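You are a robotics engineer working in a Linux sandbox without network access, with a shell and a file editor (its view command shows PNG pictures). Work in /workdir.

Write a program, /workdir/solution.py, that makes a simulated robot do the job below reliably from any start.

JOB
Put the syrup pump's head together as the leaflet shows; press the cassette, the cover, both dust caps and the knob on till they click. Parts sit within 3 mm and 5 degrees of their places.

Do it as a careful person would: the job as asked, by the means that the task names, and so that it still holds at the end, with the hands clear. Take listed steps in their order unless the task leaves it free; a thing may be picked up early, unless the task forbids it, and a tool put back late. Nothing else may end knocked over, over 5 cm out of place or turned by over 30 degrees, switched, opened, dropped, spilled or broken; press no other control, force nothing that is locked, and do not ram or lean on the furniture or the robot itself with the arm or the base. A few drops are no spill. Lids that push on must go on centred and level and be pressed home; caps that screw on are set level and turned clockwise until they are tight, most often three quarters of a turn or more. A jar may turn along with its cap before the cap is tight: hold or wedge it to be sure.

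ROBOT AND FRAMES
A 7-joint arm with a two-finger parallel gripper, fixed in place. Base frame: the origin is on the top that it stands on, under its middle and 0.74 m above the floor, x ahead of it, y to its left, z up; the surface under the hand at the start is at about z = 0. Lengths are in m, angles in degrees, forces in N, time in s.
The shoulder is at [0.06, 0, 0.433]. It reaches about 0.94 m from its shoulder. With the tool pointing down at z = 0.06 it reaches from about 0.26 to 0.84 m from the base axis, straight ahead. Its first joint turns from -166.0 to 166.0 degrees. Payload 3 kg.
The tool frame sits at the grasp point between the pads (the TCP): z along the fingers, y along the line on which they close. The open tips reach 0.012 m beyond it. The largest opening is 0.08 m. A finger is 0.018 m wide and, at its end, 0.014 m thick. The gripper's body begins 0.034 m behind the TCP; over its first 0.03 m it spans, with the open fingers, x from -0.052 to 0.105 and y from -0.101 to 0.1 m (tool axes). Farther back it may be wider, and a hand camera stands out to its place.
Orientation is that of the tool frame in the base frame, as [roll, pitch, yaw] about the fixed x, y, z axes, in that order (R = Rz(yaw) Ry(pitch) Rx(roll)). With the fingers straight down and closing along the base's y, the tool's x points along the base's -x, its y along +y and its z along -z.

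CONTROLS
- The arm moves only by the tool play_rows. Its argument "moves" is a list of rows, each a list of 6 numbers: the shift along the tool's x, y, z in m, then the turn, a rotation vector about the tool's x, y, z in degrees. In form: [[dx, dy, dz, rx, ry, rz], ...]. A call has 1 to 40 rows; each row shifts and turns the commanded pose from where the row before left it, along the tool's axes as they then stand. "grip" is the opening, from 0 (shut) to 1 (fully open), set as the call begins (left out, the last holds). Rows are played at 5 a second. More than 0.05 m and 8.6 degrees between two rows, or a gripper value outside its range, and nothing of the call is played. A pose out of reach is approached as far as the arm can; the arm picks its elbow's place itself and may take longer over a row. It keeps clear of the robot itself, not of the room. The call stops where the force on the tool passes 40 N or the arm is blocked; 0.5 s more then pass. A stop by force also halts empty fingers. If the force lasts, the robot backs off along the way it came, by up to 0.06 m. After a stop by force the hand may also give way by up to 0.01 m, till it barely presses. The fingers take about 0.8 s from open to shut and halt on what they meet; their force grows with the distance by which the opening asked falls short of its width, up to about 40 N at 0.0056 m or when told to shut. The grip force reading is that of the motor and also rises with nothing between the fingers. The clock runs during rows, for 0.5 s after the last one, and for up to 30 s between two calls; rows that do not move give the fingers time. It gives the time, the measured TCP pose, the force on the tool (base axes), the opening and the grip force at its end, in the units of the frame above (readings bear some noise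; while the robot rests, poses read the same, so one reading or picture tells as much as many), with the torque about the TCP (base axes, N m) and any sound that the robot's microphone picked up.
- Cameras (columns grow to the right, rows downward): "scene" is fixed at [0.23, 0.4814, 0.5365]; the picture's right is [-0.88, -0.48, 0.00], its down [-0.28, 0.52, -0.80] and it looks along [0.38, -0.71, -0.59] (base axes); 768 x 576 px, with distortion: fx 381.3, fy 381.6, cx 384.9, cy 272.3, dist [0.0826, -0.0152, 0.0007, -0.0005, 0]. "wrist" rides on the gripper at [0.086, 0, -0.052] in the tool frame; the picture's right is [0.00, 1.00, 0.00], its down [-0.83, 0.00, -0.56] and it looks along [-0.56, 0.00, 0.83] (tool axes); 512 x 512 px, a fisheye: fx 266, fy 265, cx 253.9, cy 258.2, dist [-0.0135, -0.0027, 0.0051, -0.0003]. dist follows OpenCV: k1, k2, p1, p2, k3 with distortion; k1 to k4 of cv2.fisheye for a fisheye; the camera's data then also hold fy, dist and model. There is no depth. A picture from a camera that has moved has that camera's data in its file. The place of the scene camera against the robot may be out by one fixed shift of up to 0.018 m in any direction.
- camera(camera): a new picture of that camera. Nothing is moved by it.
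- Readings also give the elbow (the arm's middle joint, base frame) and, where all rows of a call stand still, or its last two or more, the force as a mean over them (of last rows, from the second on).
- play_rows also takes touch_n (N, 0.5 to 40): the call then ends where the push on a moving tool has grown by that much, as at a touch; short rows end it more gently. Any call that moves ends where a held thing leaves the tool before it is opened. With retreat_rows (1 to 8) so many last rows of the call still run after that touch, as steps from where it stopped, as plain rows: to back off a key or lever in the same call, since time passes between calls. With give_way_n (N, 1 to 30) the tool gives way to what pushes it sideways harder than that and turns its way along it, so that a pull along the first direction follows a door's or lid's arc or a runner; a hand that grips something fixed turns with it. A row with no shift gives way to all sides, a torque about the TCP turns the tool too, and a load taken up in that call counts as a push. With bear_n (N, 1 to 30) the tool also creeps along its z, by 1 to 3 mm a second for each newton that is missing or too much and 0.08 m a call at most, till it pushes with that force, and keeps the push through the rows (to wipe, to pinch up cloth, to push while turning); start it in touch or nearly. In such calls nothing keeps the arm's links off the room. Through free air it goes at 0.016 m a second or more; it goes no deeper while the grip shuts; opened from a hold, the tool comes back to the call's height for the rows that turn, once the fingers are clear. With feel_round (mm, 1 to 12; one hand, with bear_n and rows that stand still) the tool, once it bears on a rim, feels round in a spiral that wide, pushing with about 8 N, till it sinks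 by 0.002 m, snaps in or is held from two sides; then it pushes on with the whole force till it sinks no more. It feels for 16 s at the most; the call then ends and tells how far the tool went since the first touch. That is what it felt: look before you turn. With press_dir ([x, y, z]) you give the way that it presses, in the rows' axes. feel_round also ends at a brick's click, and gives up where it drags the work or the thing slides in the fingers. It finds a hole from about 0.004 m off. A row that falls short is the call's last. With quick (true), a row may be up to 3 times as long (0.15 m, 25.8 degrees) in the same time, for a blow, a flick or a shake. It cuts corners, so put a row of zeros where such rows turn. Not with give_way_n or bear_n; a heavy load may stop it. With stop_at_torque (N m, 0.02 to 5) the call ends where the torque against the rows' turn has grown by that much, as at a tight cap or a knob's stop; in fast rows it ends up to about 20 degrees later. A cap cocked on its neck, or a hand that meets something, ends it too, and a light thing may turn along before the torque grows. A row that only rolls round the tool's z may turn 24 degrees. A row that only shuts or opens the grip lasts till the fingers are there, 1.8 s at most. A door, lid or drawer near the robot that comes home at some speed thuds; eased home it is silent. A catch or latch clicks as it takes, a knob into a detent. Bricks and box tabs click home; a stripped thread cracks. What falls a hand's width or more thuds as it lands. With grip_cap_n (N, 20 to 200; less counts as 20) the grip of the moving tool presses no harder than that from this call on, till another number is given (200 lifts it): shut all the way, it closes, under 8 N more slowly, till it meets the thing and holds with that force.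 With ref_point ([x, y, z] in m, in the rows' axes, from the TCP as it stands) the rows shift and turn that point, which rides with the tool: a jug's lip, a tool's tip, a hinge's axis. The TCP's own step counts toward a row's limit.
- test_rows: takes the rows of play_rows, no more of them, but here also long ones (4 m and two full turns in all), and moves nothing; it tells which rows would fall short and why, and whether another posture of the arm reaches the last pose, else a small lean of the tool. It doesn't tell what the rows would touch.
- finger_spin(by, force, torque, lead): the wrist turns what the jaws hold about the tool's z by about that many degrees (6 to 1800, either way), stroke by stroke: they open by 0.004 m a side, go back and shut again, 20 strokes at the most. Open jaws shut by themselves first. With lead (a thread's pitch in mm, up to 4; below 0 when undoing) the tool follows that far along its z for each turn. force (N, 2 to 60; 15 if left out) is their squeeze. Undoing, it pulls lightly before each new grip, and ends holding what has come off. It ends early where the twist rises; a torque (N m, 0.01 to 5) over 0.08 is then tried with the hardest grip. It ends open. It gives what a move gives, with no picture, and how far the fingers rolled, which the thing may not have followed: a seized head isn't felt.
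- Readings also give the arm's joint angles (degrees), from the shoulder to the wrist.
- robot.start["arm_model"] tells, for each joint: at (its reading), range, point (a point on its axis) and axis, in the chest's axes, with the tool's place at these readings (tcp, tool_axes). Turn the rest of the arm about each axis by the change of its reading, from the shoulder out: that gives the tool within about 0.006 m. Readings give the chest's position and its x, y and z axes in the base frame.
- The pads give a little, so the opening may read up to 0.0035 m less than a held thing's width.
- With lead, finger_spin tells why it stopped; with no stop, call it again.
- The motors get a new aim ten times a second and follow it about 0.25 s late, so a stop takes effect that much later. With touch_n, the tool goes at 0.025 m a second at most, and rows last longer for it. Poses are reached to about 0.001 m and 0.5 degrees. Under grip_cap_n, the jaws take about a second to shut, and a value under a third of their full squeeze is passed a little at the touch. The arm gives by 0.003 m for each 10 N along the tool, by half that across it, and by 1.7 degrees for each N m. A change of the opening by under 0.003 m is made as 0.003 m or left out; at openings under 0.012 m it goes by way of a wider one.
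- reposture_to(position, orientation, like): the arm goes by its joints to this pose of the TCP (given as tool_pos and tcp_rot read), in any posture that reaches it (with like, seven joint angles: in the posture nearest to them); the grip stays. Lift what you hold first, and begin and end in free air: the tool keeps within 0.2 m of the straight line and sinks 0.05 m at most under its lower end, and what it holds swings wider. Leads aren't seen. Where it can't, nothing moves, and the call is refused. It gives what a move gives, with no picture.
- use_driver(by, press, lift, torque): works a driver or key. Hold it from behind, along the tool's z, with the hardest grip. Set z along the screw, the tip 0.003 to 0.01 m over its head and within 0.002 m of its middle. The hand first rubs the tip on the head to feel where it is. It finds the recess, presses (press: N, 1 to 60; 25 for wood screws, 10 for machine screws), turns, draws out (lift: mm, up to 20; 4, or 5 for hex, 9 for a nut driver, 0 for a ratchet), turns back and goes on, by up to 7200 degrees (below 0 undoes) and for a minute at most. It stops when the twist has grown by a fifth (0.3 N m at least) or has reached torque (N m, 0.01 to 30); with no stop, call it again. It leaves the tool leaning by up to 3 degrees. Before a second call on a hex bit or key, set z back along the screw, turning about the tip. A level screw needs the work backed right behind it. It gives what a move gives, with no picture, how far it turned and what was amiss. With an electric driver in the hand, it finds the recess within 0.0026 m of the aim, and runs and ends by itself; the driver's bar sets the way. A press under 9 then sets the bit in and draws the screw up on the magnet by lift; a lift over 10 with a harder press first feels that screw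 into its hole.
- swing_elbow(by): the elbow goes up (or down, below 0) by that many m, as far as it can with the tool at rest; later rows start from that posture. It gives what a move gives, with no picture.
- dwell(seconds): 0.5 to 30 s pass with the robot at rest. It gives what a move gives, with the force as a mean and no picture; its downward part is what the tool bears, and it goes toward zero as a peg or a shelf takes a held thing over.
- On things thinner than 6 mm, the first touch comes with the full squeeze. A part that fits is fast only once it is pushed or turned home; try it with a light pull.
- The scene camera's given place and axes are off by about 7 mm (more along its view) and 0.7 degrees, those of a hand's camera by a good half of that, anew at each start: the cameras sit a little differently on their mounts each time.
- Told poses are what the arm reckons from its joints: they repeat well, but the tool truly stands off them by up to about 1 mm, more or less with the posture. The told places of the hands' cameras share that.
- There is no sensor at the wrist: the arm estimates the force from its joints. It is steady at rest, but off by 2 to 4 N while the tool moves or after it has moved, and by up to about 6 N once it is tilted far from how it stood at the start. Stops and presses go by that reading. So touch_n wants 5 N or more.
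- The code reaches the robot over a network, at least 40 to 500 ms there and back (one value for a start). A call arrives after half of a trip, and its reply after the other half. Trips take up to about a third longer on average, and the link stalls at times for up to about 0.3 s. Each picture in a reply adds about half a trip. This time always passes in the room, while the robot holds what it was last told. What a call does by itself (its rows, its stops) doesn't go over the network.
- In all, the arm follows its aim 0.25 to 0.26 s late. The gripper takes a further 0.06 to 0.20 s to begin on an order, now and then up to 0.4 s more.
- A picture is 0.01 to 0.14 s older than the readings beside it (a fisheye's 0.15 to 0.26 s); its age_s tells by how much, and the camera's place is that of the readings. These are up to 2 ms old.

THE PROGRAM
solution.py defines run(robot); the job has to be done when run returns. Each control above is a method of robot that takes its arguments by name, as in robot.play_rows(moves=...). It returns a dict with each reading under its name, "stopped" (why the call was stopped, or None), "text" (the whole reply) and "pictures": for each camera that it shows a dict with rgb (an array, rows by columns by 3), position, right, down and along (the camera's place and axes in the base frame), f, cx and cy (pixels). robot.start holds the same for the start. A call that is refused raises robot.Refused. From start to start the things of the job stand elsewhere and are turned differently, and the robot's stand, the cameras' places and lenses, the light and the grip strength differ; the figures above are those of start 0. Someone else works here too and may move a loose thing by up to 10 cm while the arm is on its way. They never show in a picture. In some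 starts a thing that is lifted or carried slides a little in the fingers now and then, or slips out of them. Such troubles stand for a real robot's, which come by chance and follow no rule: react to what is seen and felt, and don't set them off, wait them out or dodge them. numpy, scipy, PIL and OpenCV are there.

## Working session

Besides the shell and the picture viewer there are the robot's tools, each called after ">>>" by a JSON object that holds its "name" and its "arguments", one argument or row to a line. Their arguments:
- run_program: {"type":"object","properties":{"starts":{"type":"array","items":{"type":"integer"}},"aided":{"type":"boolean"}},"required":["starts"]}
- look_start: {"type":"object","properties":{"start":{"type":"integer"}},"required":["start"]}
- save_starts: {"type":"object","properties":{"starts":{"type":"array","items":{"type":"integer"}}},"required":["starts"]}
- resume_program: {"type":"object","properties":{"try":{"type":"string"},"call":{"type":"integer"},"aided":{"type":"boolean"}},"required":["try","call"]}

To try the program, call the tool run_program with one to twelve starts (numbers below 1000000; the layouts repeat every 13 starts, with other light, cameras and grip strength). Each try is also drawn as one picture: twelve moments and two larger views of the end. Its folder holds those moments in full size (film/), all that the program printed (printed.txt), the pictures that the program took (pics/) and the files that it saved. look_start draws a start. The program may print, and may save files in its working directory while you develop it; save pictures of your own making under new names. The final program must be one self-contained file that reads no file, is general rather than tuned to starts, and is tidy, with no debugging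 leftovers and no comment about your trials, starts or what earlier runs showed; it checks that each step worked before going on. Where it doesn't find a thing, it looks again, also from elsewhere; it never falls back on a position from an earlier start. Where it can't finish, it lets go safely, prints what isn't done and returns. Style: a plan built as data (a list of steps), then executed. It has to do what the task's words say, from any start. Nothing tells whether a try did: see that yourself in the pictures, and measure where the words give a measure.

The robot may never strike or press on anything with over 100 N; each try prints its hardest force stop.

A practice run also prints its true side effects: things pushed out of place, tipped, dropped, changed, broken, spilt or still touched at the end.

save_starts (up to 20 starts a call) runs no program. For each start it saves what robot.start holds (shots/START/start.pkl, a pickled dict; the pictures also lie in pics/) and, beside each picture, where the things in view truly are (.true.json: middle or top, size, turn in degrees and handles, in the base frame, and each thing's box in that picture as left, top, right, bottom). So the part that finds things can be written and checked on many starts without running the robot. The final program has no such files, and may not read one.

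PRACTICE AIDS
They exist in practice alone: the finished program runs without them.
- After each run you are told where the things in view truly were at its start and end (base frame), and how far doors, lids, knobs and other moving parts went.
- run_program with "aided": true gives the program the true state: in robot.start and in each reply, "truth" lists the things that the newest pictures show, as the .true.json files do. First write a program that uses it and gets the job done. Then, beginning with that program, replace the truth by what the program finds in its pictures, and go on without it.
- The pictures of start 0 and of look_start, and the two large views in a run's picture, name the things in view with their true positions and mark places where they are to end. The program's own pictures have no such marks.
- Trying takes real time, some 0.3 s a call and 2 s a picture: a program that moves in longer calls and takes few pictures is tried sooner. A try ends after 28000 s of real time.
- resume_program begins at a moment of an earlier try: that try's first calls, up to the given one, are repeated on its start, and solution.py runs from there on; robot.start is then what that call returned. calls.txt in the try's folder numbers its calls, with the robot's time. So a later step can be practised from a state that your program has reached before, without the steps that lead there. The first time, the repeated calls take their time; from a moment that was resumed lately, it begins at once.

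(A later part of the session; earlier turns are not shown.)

>>> {"name": "run_program", "arguments": {
  "starts": [25,13,14,17,18,22],
  "aided": true
}}

```text
start 25: the program ran to its end; ended at 517 s after 260 calls; force stops 0; side effects: none; picture: runs/014_start25/film.png
truly, at the start (base frame, m): pump drive middle [0.453, -0.124, 0.063], turned 180.0 degrees; pump rotor middle [0.628, -0.125, 0.027], turned 180.0 degrees; pump roller middle [0.724, -0.015, 0.019], turned 90.0 degrees; pump roller middle [0.669, -0.015, 0.019], turned 90.0 degrees; pump roller middle [0.614, -0.015, 0.019], turned 90.0 degrees; pump roller middle [0.559, -0.014, 0.019], turned 90.0 degrees; star plate middle [0.723, -0.125, 0.021], turned 180.0 degrees; tube cassette middle [0.248, -0.125, 0.035], turned 180.0 degrees; clear pump cover middle [0.189, 0.013, 0.023], turned 90.0 degrees; red dust cap middle [0.279, 0.012, 0.019], turned 90.0 degrees; yellow dust cap middle [0.334, 0.012, 0.019], turned 90.0 degrees; speed knob middle [0.414, 0.011, 0.019], turned 90.0 degrees; green parts board middle [0.453, -0.064, 0.01], turned 180.0 degrees
truly, at the end (base frame, m): pump drive middle [0.453, -0.124, 0.063], turned 180.0 degrees; pump rotor middle [0.475, -0.136, 0.091], turned 178.0 degrees; pump roller middle [0.49, -0.122, 0.088], turned 133.0 degrees; pump roller middle [0.489, -0.151, 0.088], turned 89.0 degrees; pump roller middle [0.462, -0.122, 0.088], turned 44.0 degrees; pump roller middle [0.461, -0.149, 0.088], turned 43.0 degrees; star plate middle [0.723, -0.125, 0.021], turned 180.0 degrees; tube cassette middle [0.248, -0.125, 0.035], turned 180.0 degrees; clear pump cover middle [0.189, 0.013, 0.023], turned 90.0 degrees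; red dust cap middle [0.279, 0.012, 0.019], turned 90.0 degrees; yellow dust cap middle [0.334, 0.012, 0.019], turned 90.0 degrees; speed knob middle [0.414, 0.011, 0.019], turned 90.0 degrees; green parts board middle [0.453, -0.064, 0.01], turned 180.0 degrees; button plate middle [0.605, -0.115, -0.278], turned -180.0 degrees
4, -163]
   . t460.7 p[ 654.4 -125.5  114.7] e[ 0.   0.5 -0.5] r[-0. -0. -0.] F[ 0.3  0.3 -1.1] o49.3 J[-45, 47, 32, 109, -42, 36, -164]
== star plate over the pins
   . t469.6 p[ 651.  -128.3  159.7] e[ 0.7  0.1 -0.3] r[ 0.2 -0.  -0.2] F[ 0.5 -0.3 -2. ] o49.3 J[4, 35, -17, 114, 18, 33, 66]
   . t470.9 p[ 651.  -128.3  159.8] e[ 0.7  0.1 -0.2] r[ 0.2 -0.  -0.1] F[ 0.5 -0.3 -1.9] o49.3 J[4, 35, -16, 114, 18, 33, 66]
   view 65
  loose [('knob', 414, 12, 10, 1.88), ('red cap', 279, 13, 10, 1.68), ('cover', 189, 13, 10, 1.65), ('yellow cap', 334, 13, 10, 1.52), ('star plate', 725, -126, 15, 1.4), ('cassette', 251, -129, 10, 1.13)]
   . t482.9 p[ 654.7 -126.4   87.7] e[-0.3 -0.2 -1.1] r[ 0.   0.1 -0.1] F[-0.9 -0.2 -0.5] o49.3 J[-44, 51, 31, 108, -44, 34, -164]
   . t484.2 p[ 654.6 -126.2   85.6] e[-0.4 -0.  -1.2] r[ 0.  -0.  -0.1] F[ 1.  -0.7 -0.4] o49.3 J[-43, 51, 31, 107, -44, 34, -164]
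   view 66
star plate over the pins: the star plate is not where it was
   . t487.1 p[ 654.6 -126.3   85.6] e[ 0.  -0.1  0. ] r[0. 0. 0.] F[ 1.  -0.6 -0.3] o56.1 J[-43, 51, 31, 107, -44, 34, -164]
   . t489.0 p[ 654.6 -126.   115.8] e[0.  0.3 0.2] r[0.  0.1 0. ] F[ 1.2 -0.5 -1.5] o56.1 J[-45, 47, 33, 109, -42, 36, -165]
== star plate over the pins
   . t497.9 p[ 651.2 -127.7  160.1] e[0.9 0.7 0.1] r[-0.4 -0.1  0. ] F[ 0.6  1.  -0.6] o56.1 J[4, 35, -16, 114, 16, 33, 68]
   . t499.2 p[ 651.2 -127.8  160.2] e[0.9 0.6 0.2] r[-0.4 -0.1  0.1] F[ 0.5  1.  -0.6] o56.1 J[4, 35, -16, 114, 16, 33, 68]
   view 67
  loose [('knob', 414, 12, 10, 1.88), ('red cap', 279, 13, 10, 1.68), ('cover', 189, 13, 10, 1.65), ('yellow cap', 334, 13, 10, 1.52), ('star plate', 725, -126, 15, 1.4), ('cassette', 251, -129, 10, 1.13)]
   . t511.2 p[ 653.9 -124.9   88.3] e[-1.2  0.3  1.5] r[-0.  -0.1 -0.1] F[ 1.2 -0.2  0. ] o56.1 J[-44, 51, 31, 108, -45, 35, -162]
   . t512.3 p[ 654.  -124.9   88.4] e[-1.1  0.3  1.6] r[-0.  -0.1 -0.1] F[ 1.3 -0.3  0. ] o56.1 J[-44, 51, 31, 108, -45, 35, -162]
   view 68
star plate over the pins: the star plate is not where it was
   . t515.2 p[ 654.  -124.9   88.4] e[0. 0. 0.] r[-0. -0.  0.] F[ 1.3 -0.2 -0.1] o63.2 J[-44, 51, 31, 108, -45, 35, -162]
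   . t517.1 p[ 654.4 -125.5  117.8] e[ 0.4 -0.6 -0.6] r[ 0.   0.  -0.1] F[ 0.2 -0.4 -3.2] o63.2 J[-47, 48, 35, 109, -44, 37, -163]
Stopped: gave up after 6 tries. Not done: star plate over the pins; cassette onto the posts; cover onto the cassette; red cap onto the red port; yellow cap onto the yellow port; knob onto the spindle

start 13: the program ran to its end; ended at 680 s after 429 calls; force stops 0; side effects: dp cover is still touched; picture: runs/014_start13/film.png
truly, at the start (base frame, m): pump drive middle [0.457, -0.07, 0.063], turned 179.0 degrees; pump rotor middle [0.632, -0.074, 0.027], turned 179.0 degrees; pump roller middle [0.729, 0.034, 0.019], turned 89.0 degrees; pump roller middle [0.675, 0.035, 0.019], turned 89.0 degrees; pump roller middle [0.62, 0.036, 0.019], turned 89.0 degrees; pump roller middle [0.565, 0.037, 0.019], turned 89.0 degrees; star plate middle [0.727, -0.076, 0.021], turned 179.0 degrees; tube cassette middle [0.252, -0.068, 0.035], turned 179.0 degrees; clear pump cover middle [0.195, 0.071, 0.023], turned 89.0 degrees; red dust cap middle [0.285, 0.069, 0.019], turned 89.0 degrees; yellow dust cap middle [0.34, 0.067, 0.019], turned 89.0 degrees; speed knob middle [0.42, 0.066, 0.019], turned 89.0 degrees; green parts board middle [0.458, -0.01, 0.01], turned 179.0 degrees
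truly, at the end (base frame, m): pump drive middle [0.457, -0.071, 0.063], turned 179.0 degrees; pump rotor middle [0.479, -0.083, 0.091], turned 178.0 degrees; pump roller middle [0.466, -0.068, 0.088], turned 91.0 degrees; pump roller middle [0.465, -0.097, 0.088], turned 86.0 degrees; pump roller middle [0.494, -0.069, 0.088], turned -46.0 degrees; pump roller middle [0.493, -0.097, 0.088], turned 133.0 degrees; star plate middle [0.479, -0.083, 0.099], turned 89.0 degrees; tube cassette middle [0.479, -0.075, 0.097], turned 179.0 degrees; clear pump cover middle [0.477, -0.085, 0.148], turned 145.0 degrees; red dust cap middle [0.285, 0.069, 0.019], turned 89.0 degrees; yellow dust cap middle [0.34, 0.067, 0.019], turned 89.0 degrees; speed knob middle [0.42, 0.065, 0.019], turned 89.0 degrees; green parts board middle [0.459, -0.01, 0.01], turned 179.0 degrees; dosing pump leaflet middle [0.228, -0.306, 0.133], turned -178.0 degrees
the cover doesn't slide on
   . t659.1 p[478.3 -84.5 162.2] e[-0.7 -1.  -0.5] r[-0.1  0.  -0.1] F[-2.5  2.2 -0.6] o20.7 J[72, 46, -61, 148, 47, 22, 62]
== cover onto the cassette
   . t662.3 p[ 478.  -129.3  170.2] e[-0.4 -0.6  0.5] r[-0.1 -0.1 -0.2] F[-1.2  2.   0.1] o20.7 J[46, 28, -54, 145, 53, 28, 37]
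   view 103 [clear pump cover in tool [ 5.3 -0.2 13.2] tilt 25]
  base (479.47 -83.73 71.67 yaw 178.71 tilt 0.00) -> (479.38 -83.69 71.56 yaw 178.58 tilt 0.00) 0.93
   . t665.7 p[478.2 -83.8 148.8] e[-0.4 -0.1 -0.5] r[0.2 0.1 0.2] F[-2.6  1.1  2.2] o20.7 J[68, 46, -57, 147, 47, 20, 63]
   view 104 [clear pump cover in tool [ 5.1 -0.1 13.9] tilt 0]
  base (479.41 -83.68 71.70 yaw 178.61 tilt 0.00) [0.93, 0.82]
  held [10.78  0.84 23.14] -> [10.78  1.98 23.18] [ 0. -0. -0.] 0.54
   . t667.4 p[477.7 -84.  138.1] e[ 0.2 -0.3  0.1] r[0.2 0.1 0.2] F[-2.5  1.9 -0.5] o20.7 J[66, 47, -55, 146, 48, 18, 62]
   . t668.8 p[477.5 -84.1 138. ] e[ 0.2 -0.7  0.1] r[-0.1 -0.1 -0.2] F[-1.8  0.5  2.5] o20.7 J[67, 47, -55, 146, 48, 18, 63]
   . t670.2 p[477.7 -83.4 138.3] e[ 0.4 -0.3  0.5] r[-0.1 -0.2  0.1] F[-2.5  1.7  2. ] o20.7 J[67, 47, -55, 146, 48, 18, 63]
   . t671.6 p[477.5 -83.4 138.1] e[ 0.3 -0.1  0.5] r[-0.2 -0.3  0.2] F[-2.8 -0.1  1.2] o20.7 J[67, 48, -55, 146, 50, 18, 62]
   view 105 [clear pump cover in tool [ 5.4  0.5 13. ] tilt 0]
   . t673.6 p[477.9 -82.8 132.8] e[0.7 0.5 6.7] r[-0.2 -0.3  0.2] F[-0.1  1.7  0.7] o20.7 J[66, 48, -54, 146, 50, 18, 62] stopped in row 6: the force on the tool changed by as much as was asked; the commanded pose now lies on the row's line, as far along as the tool got
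  gap 3.84
  gap 3.84
   . t674.8 p[477.9 -82.8 132.7] e[-0.3 -0.2  1.4] r[ 0. -0. -0.] F[0.1 2.  3.7] o20.7 J[66, 48, -54, 146, 50, 18, 62]
  gap 3.74
   . t676.0 p[478.1 -82.8 132.6] e[-0.4 -0.4  2.8] r[-0.1  0.1 -0. ] F[-3.1  1.6 11. ] o20.7 J[66, 48, -54, 146, 50, 18, 62]
  gap 3.64
   . t677.3 p[478.2 -82.9 132.5] e[-0.2 -0.7  4.2] r[-0.1  0.1 -0. ] F[-3.7  1.7 14.1] o20.7 J[66, 48, -54, 146, 50, 18, 62]
  gap 3.54
   . t678.5 p[477.9 -82.9 132.8] e[-0.3  0.   0.3] r[ 0. -0. -0.] F[-0.5  3.4  1.7] o20.7 J[66, 48, -54, 146, 50, 18, 62]
  gap 3.84
cover onto the cassette: the cover doesn't slide on
   . t680.3 p[477.4 -83.7 163. ] e[-0.5 -0.8  0.2] r[ 0. -0. -0.] F[-2.6  1.5  0.9] o20.7 J[72, 46, -61, 148, 47, 21, 63]
Stopped: gave up after 6 tries. Not done: cover onto the cassette; red cap onto the red port; yellow cap onto the yellow port; knob onto the spindle

start 14: the program ran to its end; ended at 512 s after 242 calls; force stops 0; side effects: none; picture: runs/014_start14/film.png
truly, at the start (base frame, m): pump drive middle [0.468, -0.077, 0.063], turned -180.0 degrees; pump rotor middle [0.643, -0.076, 0.027], turned -180.0 degrees; pump roller middle [0.737, 0.035, 0.019], turned 90.0 degrees; pump roller middle [0.682, 0.034, 0.019], turned 90.0 degrees; pump roller middle [0.627, 0.034, 0.019], turned 90.0 degrees; pump roller middle [0.572, 0.033, 0.019], turned 90.0 degrees; star plate middle [0.738, -0.075, 0.021], turned -180.0 degrees; tube cassette middle [0.263, -0.081, 0.035], turned -180.0 degrees; clear pump cover middle [0.202, 0.056, 0.023], turned 90.0 degrees; red dust cap middle [0.292, 0.057, 0.019], turned 90.0 degrees; yellow dust cap middle [0.347, 0.057, 0.019], turned 90.0 degrees; speed knob middle [0.427, 0.057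, 0.019], turned 90.0 degrees; green parts board middle [0.467, -0.017, 0.01], turned -180.0 degrees; dosing pump leaflet middle [0.151, -0.301, 0.133], turned -179.0 degrees
truly, at the end (base frame, m): pump drive middle [0.468, -0.077, 0.063], turned -180.0 degrees; pump rotor middle [0.49, -0.089, 0.091], turned -177.0 degrees; pump roller middle [0.505, -0.103, 0.088], turned 94.0 degrees; pump roller middle [0.476, -0.076, 0.088], turned 96.0 degrees; pump roller middle [0.503, -0.075, 0.088], turned 138.0 degrees; pump roller middle [0.477, -0.104, 0.088], turned 47.0 degrees; star plate middle [0.738, -0.075, 0.021], turned -180.0 degrees; tube cassette middle [0.263, -0.081, 0.035], turned -180.0 degrees; clear pump cover middle [0.202, 0.056, 0.023], turned 90.0 degrees; red dust cap middle [0.292, 0.057, 0.019], turned 90.0 degrees; yellow dust cap middle [0.347, 0.057, 0.019], turned 90.0 degrees; speed knob middle [0.427, 0.057, 0.019], turned 90.0 degrees; green parts board middle [0.467, -0.017, 0.01], turned -180.0 degrees
t450.9 p[670.  -77.6  88.2] e[ 0.   0.  -0.1] r[ 0.  0. -0.] F[-0.6 -1.1 -0.2] o48.0 J[-37, 50, 29, 106, -42, 34, -161]
   . t452.9 p[669.7 -77.7 118.3] e[-0.3 -0.1  0.1] r[ 0.  0. -0.] F[ 0.4 -1.  -1.6] o48.0 J[-38, 47, 31, 108, -40, 36, -162]
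== star plate over the pins
   . t462.1 p[669.4 -80.3 158.7] e[-0.6 -0.3 -1.3] r[0.4 0.1 0.3] F[-0.2 -0.6 -0.3] o48.0 J[10, 37, -18, 111, 19, 35, 69]
   . t463.5 p[669.5 -80.3 158.7] e[-0.5 -0.3 -1.3] r[0.4 0.1 0.4] F[-0.2 -0.6 -0.2] o48.0 J[10, 37, -18, 111, 19, 35, 69]
   view 64
  loose [('knob', 427, 57, 10, 1.86), ('red cap', 292, 56, 10, 1.69), ('cover', 203, 56, 10, 1.66), ('star plate', 739, -78, 15, 1.57), ('yellow cap', 347, 57, 10, 1.51)]
   . t475.7 p[669.3 -78.5  86.9] e[-0.  -0.6  0. ] r[-0.4 -0.1 -0.4] F[ 0.8 -1.  -1.3] o48.0 J[-37, 51, 30, 106, -43, 34, -160]
   . t477.0 p[669.4 -78.5  87. ] e[ 0.1 -0.6  0.1] r[-0.4 -0.1 -0.4] F[ 0.9 -1.1 -1.3] o48.0 J[-37, 51, 30, 106, -43, 34, -160]
   view 65
star plate over the pins: the star plate is not where it was
   . t480.5 p[669.4 -78.5  86.9] e[ 0.   0.  -0.1] r[0. 0. 0.] F[ 0.8 -1.1 -1.3] o54.9 J[-37, 51, 30, 106, -43, 34, -160]
   . t482.5 p[669.2 -78.2 116.8] e[-0.2  0.3 -0.1] r[0. 0. 0.] F[ 0.2 -1.6 -0.3] o54.9 J[-39, 47, 32, 108, -41, 36, -161]
== star plate over the pins
   . t491.7 p[669.9 -78.7 160.1] e[-0.1  1.3  0.1] r[0.2 0.2 0.1] F[-0.1 -1.6 -0.4] o54.9 J[10, 37, -17, 111, 18, 35, 71]
   . t492.9 p[669.9 -78.7 160.1] e[-0.1  1.3  0.1] r[0.2 0.2 0.1] F[-0.2 -1.6 -0.5] o54.9 J[10, 37, -17, 111, 18, 35, 71]
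   view 66
  loose [('knob', 427, 57, 10, 1.86), ('red cap', 292, 56, 10, 1.69), ('cover', 203, 56, 10, 1.66), ('star plate', 739, -78, 15, 1.52), ('yellow cap', 347, 57, 10, 1.51)]
   . t505.2 p[669.6 -78.6  87.6] e[ 0.2 -0.4 -1.2] r[-0.1 -0.1  0.2] F[-0.3 -1.3 -0.5] o54.9 J[-38, 51, 30, 106, -44, 35, -161]
   . t506.6 p[669.9 -78.3  86. ] e[ 0.5 -0.1 -0.9] r[-0.1 -0.1  0.2] F[ 0.2 -1.3 -0.2] o54.9 J[-38, 52, 30, 106, -44, 35, -160]
   view 67
star plate over the pins: the star plate is not where it was
   . t510.2 p[669.9 -78.3  86.1] e[0.  0.  0.1] r[-0. -0.  0.] F[ 0.3 -1.4 -0.2] o62.0 J[-38, 52, 30, 106, -44, 35, -160]
   . t512.2 p[669.7 -78.2 116.1] e[-0.2  0.1 -0. ] r[-0. -0.  0.] F[ 0.6 -1.8 -0.4] o62.0 J[-40, 48, 33, 108, -42, 37, -162]
Stopped: gave up after 6 tries. Not done: star plate over the pins; cassette onto the posts; cover onto the cassette; red cap onto the red port; yellow cap onto the yellow port; knob onto the spindle

start 17: the program ran to its end; ended at 539 s after 252 calls; force stops 0; side effects: none; picture: runs/014_start17/film.png
truly, at the start (base frame, m): pump drive middle [0.46, -0.116, 0.063], turned -178.0 degrees; pump rotor middle [0.635, -0.11, 0.027], turned -178.0 degrees; pump roller middle [0.726, 0.002, 0.019], turned 92.0 degrees; pump roller middle [0.672, 0.001, 0.019], turned 92.0 degrees; pump roller middle [0.617, -0.001, 0.019], turned 92.0 degrees; pump roller middle [0.562, -0.003, 0.019], turned 92.0 degrees; star plate middle [0.73, -0.108, 0.021], turned -178.0 degrees; tube cassette middle [0.255, -0.124, 0.035], turned -178.0 degrees; clear pump cover middle [0.191, 0.011, 0.023], turned 92.0 degrees; red dust cap middle [0.281, 0.014, 0.019], turned 92.0 degrees; yellow dust cap middle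 [0.336, 0.016, 0.019], turned 92.0 degrees; speed knob middle [0.416, 0.018, 0.019], turned 92.0 degrees; green parts board middle [0.458, -0.056, 0.01], turned -178.0 degrees; dosing pump leaflet middle [0.225, -0.344, 0.133], turned 177.0 degrees
truly, at the end (base frame, m): pump drive middle [0.46, -0.116, 0.063], turned -178.0 degrees; pump rotor middle [0.482, -0.127, 0.091], turned -175.0 degrees; pump roller middle [0.47, -0.143, 0.088], turned 92.0 degrees; pump roller middle [0.467, -0.115, 0.088], turned 93.0 degrees; pump roller middle [0.495, -0.112, 0.088], turned 141.0 degrees; pump roller middle [0.497, -0.14, 0.088], turned 140.0 degrees; star plate middle [0.73, -0.108, 0.021], turned -178.0 degrees; tube cassette middle [0.255, -0.124, 0.035], turned -178.0 degrees; clear pump cover middle [0.191, 0.011, 0.023], turned 92.0 degrees; red dust cap middle [0.281, 0.014, 0.019], turned 92.0 degrees; yellow dust cap middle [0.336, 0.016, 0.019], turned 92.0 degrees; speed knob middle [0.416, 0.018, 0.019], turned 92.0 degrees; green parts board middle [0.458, -0.056, 0.01], turned -178.0 degrees
t481.1 p[ 661.3 -110.3  117.7] e[-0.3  0.5  0. ] r[ 0.  -0.  -0.1] F[-0.6  0.2 -2. ] o47.9 J[-35, 44, 24, 110, -32, 33, -171]
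== star plate over the pins
   . t490.1 p[ 667.5 -121.8  160.5] e[-0.7  0.1  0.5] r[ 0.2  0.1 -0.2] F[-0.2  0.6 -0.8] o47.9 J[14, 39, -26, 110, 27, 37, 59]
   . t491.3 p[ 667.5 -121.8  160.7] e[-0.7  0.1  0.7] r[ 0.2  0.1 -0.2] F[-0.1  0.9 -0.8] o47.9 J[14, 39, -26, 110, 27, 37, 59]
   view 64
  loose [('knob', 417, 18, 10, 1.87), ('red cap', 282, 14, 10, 1.71), ('cassette', 256, -132, 10, 1.68), ('cover', 192, 11, 10, 1.65), ('star plate', 731, -109, 15, 1.6), ('yellow cap', 336, 16, 10, 1.55)]
   . t503.6 p[ 662.2 -111.1   89. ] e[ 0.9 -0.6  2. ] r[-0.5  0.1  0.2] F[ 0.1  1.6 -0.2] o47.9 J[-35, 48, 24, 108, -36, 32, -169]
   . t504.7 p[ 662.1 -111.1   88.8] e[ 0.8 -0.6  1.8] r[-0.5  0.1  0.2] F[ 0.3  1.9 -0.3] o47.9 J[-35, 48, 24, 108, -36, 32, -169]
   view 65
star plate over the pins: the star plate is not where it was
   . t508.0 p[ 662.1 -111.1   88.8] e[0. 0. 0.] r[-0. -0.  0.] F[ 0.1  1.7 -0.3] o54.9 J[-35, 48, 24, 108, -36, 32, -169]
   . t509.9 p[ 661.9 -111.3  118.9] e[-0.2 -0.2  0.1] r[-0. -0.  0.] F[-0.2  0.4 -1.3] o54.9 J[-37, 44, 26, 109, -34, 34, -170]
== star plate over the pins
   . t519.0 p[ 667.4 -122.3  158.5] e[-0.8 -0.4 -1.5] r[ 0.3 -0.3  0.6] F[ 0.1  2.3 -0.7] o54.9 J[12, 39, -24, 110, 26, 36, 59]
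   . t520.1 p[ 667.4 -122.3  158.5] e[-0.8 -0.4 -1.5] r[ 0.2 -0.3  0.6] F[ 0.   2.2 -0.7] o54.9 J[12, 39, -24, 110, 26, 36, 59]
   view 66
  loose [('knob', 417, 18, 10, 1.87), ('red cap', 282, 14, 10, 1.71), ('cassette', 256, -132, 10, 1.68), ('cover', 192, 11, 10, 1.65), ('star plate', 731, -109, 15, 1.56), ('yellow cap', 336, 16, 10, 1.55)]
   . t532.4 p[ 661.3 -110.3   86.1] e[ 0.1  0.4 -0.9] r[-0.2  0.3 -0.2] F[-0.4  2.1  1.5] o54.9 J[-36, 49, 25, 107, -37, 32, -168]
   . t533.6 p[ 661.3 -110.3   86.3] e[ 0.1  0.4 -0.7] r[-0.2  0.3 -0.3] F[-0.2  2.2  1.7] o54.9 J[-36, 49, 25, 107, -37, 32, -168]
   view 67
star plate over the pins: the star plate is not where it was
   . t536.8 p[ 661.3 -110.3   86.2] e[ 0.   0.  -0.1] r[ 0. -0.  0.] F[-0.3  2.4  1.4] o61.9 J[-36, 49, 25, 107, -37, 32, -168]
   . t538.7 p[ 661.9 -110.2  116.3] e[0.6 0.1 0.1] r[ 0. -0.  0.] F[-0.2  2.1 -1.5] o61.9 J[-38, 45, 27, 109, -35, 35, -169]
Stopped: gave up after 6 tries. Not done: star plate over the pins; cassette onto the posts; cover onto the cassette; red cap onto the red port; yellow cap onto the yellow port; knob onto the spindle

start 18: the program ran to its end; ended at 82 s after 45 calls; force stops 0; side effects: none; picture: runs/014_start18/film.png
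truly, at the start (base frame, m): pump drive middle [0.499, -0.112, 0.063], turned 179.0 degrees; pump rotor middle [0.674, -0.115, 0.027], turned 179.0 degrees; pump roller middle [0.771, -0.007, 0.019], turned 89.0 degrees; pump roller middle [0.716, -0.006, 0.019], turned 89.0 degrees; pump roller middle [0.661, -0.005, 0.019], turned 89.0 degrees; pump roller middle [0.606, -0.004, 0.019], turned 89.0 degrees; star plate middle [0.769, -0.117, 0.021], turned 179.0 degrees; tube cassette middle [0.294, -0.111, 0.035], turned 179.0 degrees; clear pump cover middle [0.236, 0.027, 0.023], turned 89.0 degrees; red dust cap middle [0.326, 0.026, 0.019], turned 89.0 degrees; yellow dust cap middle [0.381, 0.025, 0.019], turned 89.0 degrees; speed knob middle [0.461, 0.023, 0.019], turned 89.0 degrees; green parts board middle [0.5, -0.052, 0.01], turned 179.0 degrees
truly, at the end (base frame, m): pump drive middle [0.499, -0.112, 0.063], turned 179.0 degrees; pump rotor middle [0.674, -0.115, 0.027], turned 179.0 degrees; pump roller middle [0.771, -0.007, 0.019], turned 89.0 degrees; pump roller middle [0.716, -0.006, 0.019], turned 89.0 degrees; pump roller middle [0.661, -0.005, 0.019], turned 89.0 degrees; pump roller middle [0.606, -0.004, 0.019], turned 89.0 degrees; star plate middle [0.769, -0.117, 0.021], turned 179.0 degrees; tube cassette middle [0.294, -0.111, 0.035], turned 179.0 degrees; clear pump cover middle [0.236, 0.027, 0.023], turned 89.0 degrees; red dust cap middle [0.326, 0.026, 0.019], turned 89.0 degrees; yellow dust cap middle [0.381, 0.025, 0.019], turned 89.0 degrees; speed knob middle [0.461, 0.023, 0.019], turned 89.0 degrees; dosing pump leaflet middle [0.122, -0.341, 0.133], turned -175.0 degrees; cola syrup canister middle [0.13, -0.595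, 0.043], turned 0.0 degrees; lime syrup canister middle [0.205, -0.595, 0.043], turned 0.0 degrees; tonic syrup canister middle [0.28, -0.595, 0.043], turned 0.0 degrees
, -86]
   view 5
  drive (508.63 -134.33 72.35 yaw 174.62 tilt 0.00) 0.31
  drive (532.88 -124.01 72.36 yaw -95.47 tilt 0.00) 0.29
  drive (474.56 -100.98 72.38 yaw 2.37 tilt 0.00) 0.25
  drive (523.48 -165.66 72.31 yaw 93.80 tilt 0.00) 0.22
   . t34.9 p[ 367.1 -308.3  329.6] e[ 0.1  0.  -0.4] r[ 0. -0.  0.] F[-0.5  0.8  0.2] o80.1 J[-4, -14, -42, 147, -13, 45, -86]
   . t41.7 p[ 366.8 -308.4  329.7] e[-0.9  0.1 -0.3] r[-0.2  0.1 -0.1] F[-0.5 -0.8  1.2] o80.1 J[-27, -11, -19, 147, -6, 44, 89]
   view 6
   . t42.8 p[ 366.8 -308.4  329.6] e[ 0.   0.  -0.4] r[-0.  0. -0.] F[-0.4 -0.7  1.1] o80.1 J[-27, -11, -19, 147, -6, 44, 89]
   . t51.6 p[367.4 308.4 329.5] e[-0.3 -0.1 -0.5] r[-0.1 -0.3  0.1] F[ 0.4 -2.   0.9] o80.1 J[61, -11, -16, 147, -5, 43, -81]
   . t52.4 p[367.4 308.3 329.5] e[-0.3 -0.2 -0.5] r[-0.1 -0.3  0.1] F[ 0.4 -2.   1.1] o80.1 J[61, -11, -16, 147, -5, 43, -81]
   view 7
   . t53.5 p[367.8 308.3 330.2] e[0.4 0.  0.2] r[ 0. -0.  0.] F[ 0.3 -1.5  0.5] o80.1 J[61, -11, -16, 147, -5, 44, -81]
   . t60.5 p[368.1 308.4 329.8] e[ 0.4 -0.1 -0.2] r[ 0.1 -0.1 -0. ] F[-0.6 -0.4  0.5] o80.1 J[43, -10, 2, 147, 0, 43, 95]
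   view 8
  drive (306.64 70.00 72.29 yaw 175.32 tilt 0.00) 0.14
  drive (315.37 83.89 72.31 yaw -91.82 tilt 0.00) 0.38
  drive (265.86 105.05 72.31 yaw 4.25 tilt 0.00) 0.26
  drive (290.78 40.94 72.27 yaw 89.27 tilt 0.00) 0.23
   . t62.2 p[368.1 308.4 329.8] e[ 0.   0.  -0.2] r[-0. -0.  0.] F[-0.6 -0.4  0.7] o80.1 J[43, -10, 2, 147, 0, 43, 95]
   . t71.3 p[  83.5 -472.8  330.5] e[ 0.1 -0.1  0.5] r[0.  0.3 0.2] F[0.1 0.6 0.4] o80.1 J[4, -63, -81, 134, -65, 78, -53]
   . t72.8 p[  83.5 -472.4  330.5] e[0.1 0.3 0.5] r[-0.1  0.3  0.1] F[0.2 0.7 0.3] o80.1 J[4, -63, -81, 134, -65, 77, -53]
   view 9
   . t73.9 p[  83.5 -472.4  330.5] e[0. 0. 0.] r[-0.  0. -0.] F[0.2 0.3 0.3] o80.1 J[4, -63, -81, 134, -65, 77, -53]
   . t80.9 p[  83.6 -472.8  331. ] e[ 0.2 -0.1  1. ] r[0.2 0.1 0.2] F[0.6 0.  1. ] o80.1 J[-6, -25, -80, 138, -32, 51, 106]
   view 10
   . t82.0 p[  83.6 -472.8  331. ] e[0. 0. 0.] r[ 0. -0.  0.] F[0.9 0.  1. ] o80.1 J[-6, -25, -80, 138, -32, 51, 106]
  no way to (83.35 472.71 330.00 yaw 170.00 tilt 0.00)
Stopped: the arm can't get there. Not done: rotor onto the shaft; first roller onto its pin; second roller onto its pin; third roller onto its pin; fourth roller onto its pin; star plate over the pins; cassette onto the posts; cover onto the cassette; red cap onto the red port; yellow cap onto the yellow port; knob onto the spindle

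start 22: the program ran to its end; ended at 44 s after 26 calls; force stops 0; side effects: none; picture: runs/014_start22/film.png
truly, at the start (base frame, m): pump drive middle [0.301, -0.414, 0.063], turned 135.0 degrees; pump rotor middle [0.424, -0.537, 0.027], turned 135.0 degrees; pump roller middle [0.569, -0.527, 0.019], turned 45.0 degrees; pump roller middle [0.53, -0.488, 0.019], turned 45.0 degrees; pump roller middle [0.491, -0.449, 0.019], turned 45.0 degrees; pump roller middle [0.453, -0.41, 0.019], turned 45.0 degrees; star plate middle [0.491, -0.605, 0.021], turned 135.0 degrees; tube cassette middle [0.154, -0.27, 0.035], turned 135.0 degrees; clear pump cover middle [0.209, -0.131, 0.023], turned 45.0 degrees; red dust cap middle [0.272, -0.194, 0.019], turned 45.0 degrees; yellow dust cap middle [0.311, -0.233, 0.019], turned 45.0 degrees; speed knob middle [0.368, -0.29, 0.019], turned 45.0 degrees
truly, at the end (base frame, m): pump drive middle [0.301, -0.414, 0.063], turned 135.0 degrees; pump rotor middle [0.424, -0.537, 0.027], turned 135.0 degrees; pump roller middle [0.569, -0.527, 0.019], turned 45.0 degrees; pump roller middle [0.53, -0.488, 0.019], turned 45.0 degrees; pump roller middle [0.491, -0.449, 0.019], turned 45.0 degrees; pump roller middle [0.453, -0.41, 0.019], turned 45.0 degrees; star plate middle [0.491, -0.605, 0.021], turned 135.0 degrees; tube cassette middle [0.154, -0.27, 0.035], turned 135.0 degrees; clear pump cover middle [0.209, -0.131, 0.023], turned 45.0 degrees; red dust cap middle [0.272, -0.194, 0.019], turned 45.0 degrees; yellow dust cap middle [0.311, -0.233, 0.019], turned 45.0 degrees; speed knob middle [0.368, -0.29, 0.019], turned 45.0 degrees; green parts board middle [0.343, -0.371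, 0.01], turned 135.0 degrees; dosing pump leaflet middle [-0.099, -0.36, 0.133], turned 146.0 degrees
   . t0.0 p[ 489.3 -116.6  365.8] e[0. 0. 0.] r[0. 0. 0.] F[0. 0. 0.] o79.9 J[6, -14, -21, 143, -6, 50, -10]
   view 0
   . t1.6 p[ 489.3 -116.6  365.8] e[0. 0. 0.] r[0. 0. 0.] F[0. 0. 0.] o79.9 J[6, -14, -21, 143, -6, 50, -10]
   . t7.6 p[ 344.  -378.7  329.9] e[-0.3 -0.4 -0.1] r[ 0.   0.  -0.1] F[-0.6  0.8  0.7] o79.9 J[-25, -5, -28, 140, -3, 44, 84]
   view 1
  drive (310.00 -432.60 72.06 yaw 136.04 tilt 0.00) 0.78
  drive (375.88 -402.33 72.34 yaw -130.97 tilt 0.00) 0.33
  drive (305.32 -381.94 72.25 yaw -43.90 tilt 0.00) 0.3
  drive (322.45 -411.66 72.31 yaw 42.29 tilt 0.00) 0.11
   . t12.7 p[ 227.8 -373.8  182.2] e[ 0.2  0.2 -0.1] r[ 0.1 -0.1  0.2] F[-0.2  0.6  0.4] o79.9 J[-33, 11, -30, 154, 18, 18, 55]
   view 2
  cal (305.85 -429.72 72.61 yaw 134.37 tilt 1.28) 0.6279267072677612
   . t17.1 p[ 275.5 -483.2  162.5] e[-0.1 -0.5  0.2] r[-0.3  0.1 -0.3] F[ 0.  -0.1  0. ] o79.9 J[-39, 28, -24, 130, 25, 26, 51]
   view 3
  cal (306.86 -435.04 67.63 yaw 134.13 tilt 1.71) 0.6547235250473022
   . t22.8 p[ 379.1 -402.4  162.1] e[-1.1  0.6 -0.2] r[0.1 0.2 0.1] F[-0.6  0.1  0.2] o79.9 J[-44, 23, -6, 134, 6, 23, -12]
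   view 4
  cal (306.44 -439.06 65.33 yaw 135.16 tilt 0.56) 1.0
   . t27.2 p[ 271.9 -452.   181.4] e[ 0.5 -1.  -0.9] r[ 0.1 -0.1  0.2] F[ 0.7  0.9 -0.2] o79.9 J[-55, 19, -9, 137, 8, 24, -27]
   view 5
  cal (302.21 -436.39 72.87 yaw 134.34 tilt 0.79) 0.4861803650856018
   . t32.7 p[ 300.4 -297.8  162.8] e[-0.1  0.6  0.5] r[-0.1 -0.1  0.3] F[-0.9  0.8 -0.2] o79.9 J[-60, 10, 7, 158, -7, 12, -92]
   view 6
  cal (306.97 -436.28 71.87 yaw 134.27 tilt 1.38) 0.5735272169113159
   . t37.2 p[ 347.9 -407.   182.2] e[-0.5  0.1 -0.1] r[-0.1  0.1 -0.2] F[-0.2  0.4 -0.9] o79.9 J[-62, 19, 7, 137, -5, 24, -97]
   view 7
  cal (309.05 -439.58 67.71 yaw 134.86 tilt 2.12) 0.7739628553390503
   . t43.0 p[ 304.7 -330.5  182.5] e[ 0.1 -0.4  0.2] r[ 0.1 -0.1  0.3] F[-0.3  0.4  0.6] o79.9 J[-80, 10, 24, 154, -13, 18, -181]
   view 8
  cal (312.19 -434.92 71.48 yaw 133.75 tilt 1.44) 0.6771348714828491
Stopped: the drive's print doesn't show clearly. Not done: rotor onto the shaft; first roller onto its pin; second roller onto its pin; third roller onto its pin; fourth roller onto its pin; star plate over the pins; cassette onto the posts; cover onto the cassette; red cap onto the red port; yellow cap onto the yellow port; knob onto the spindle
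```

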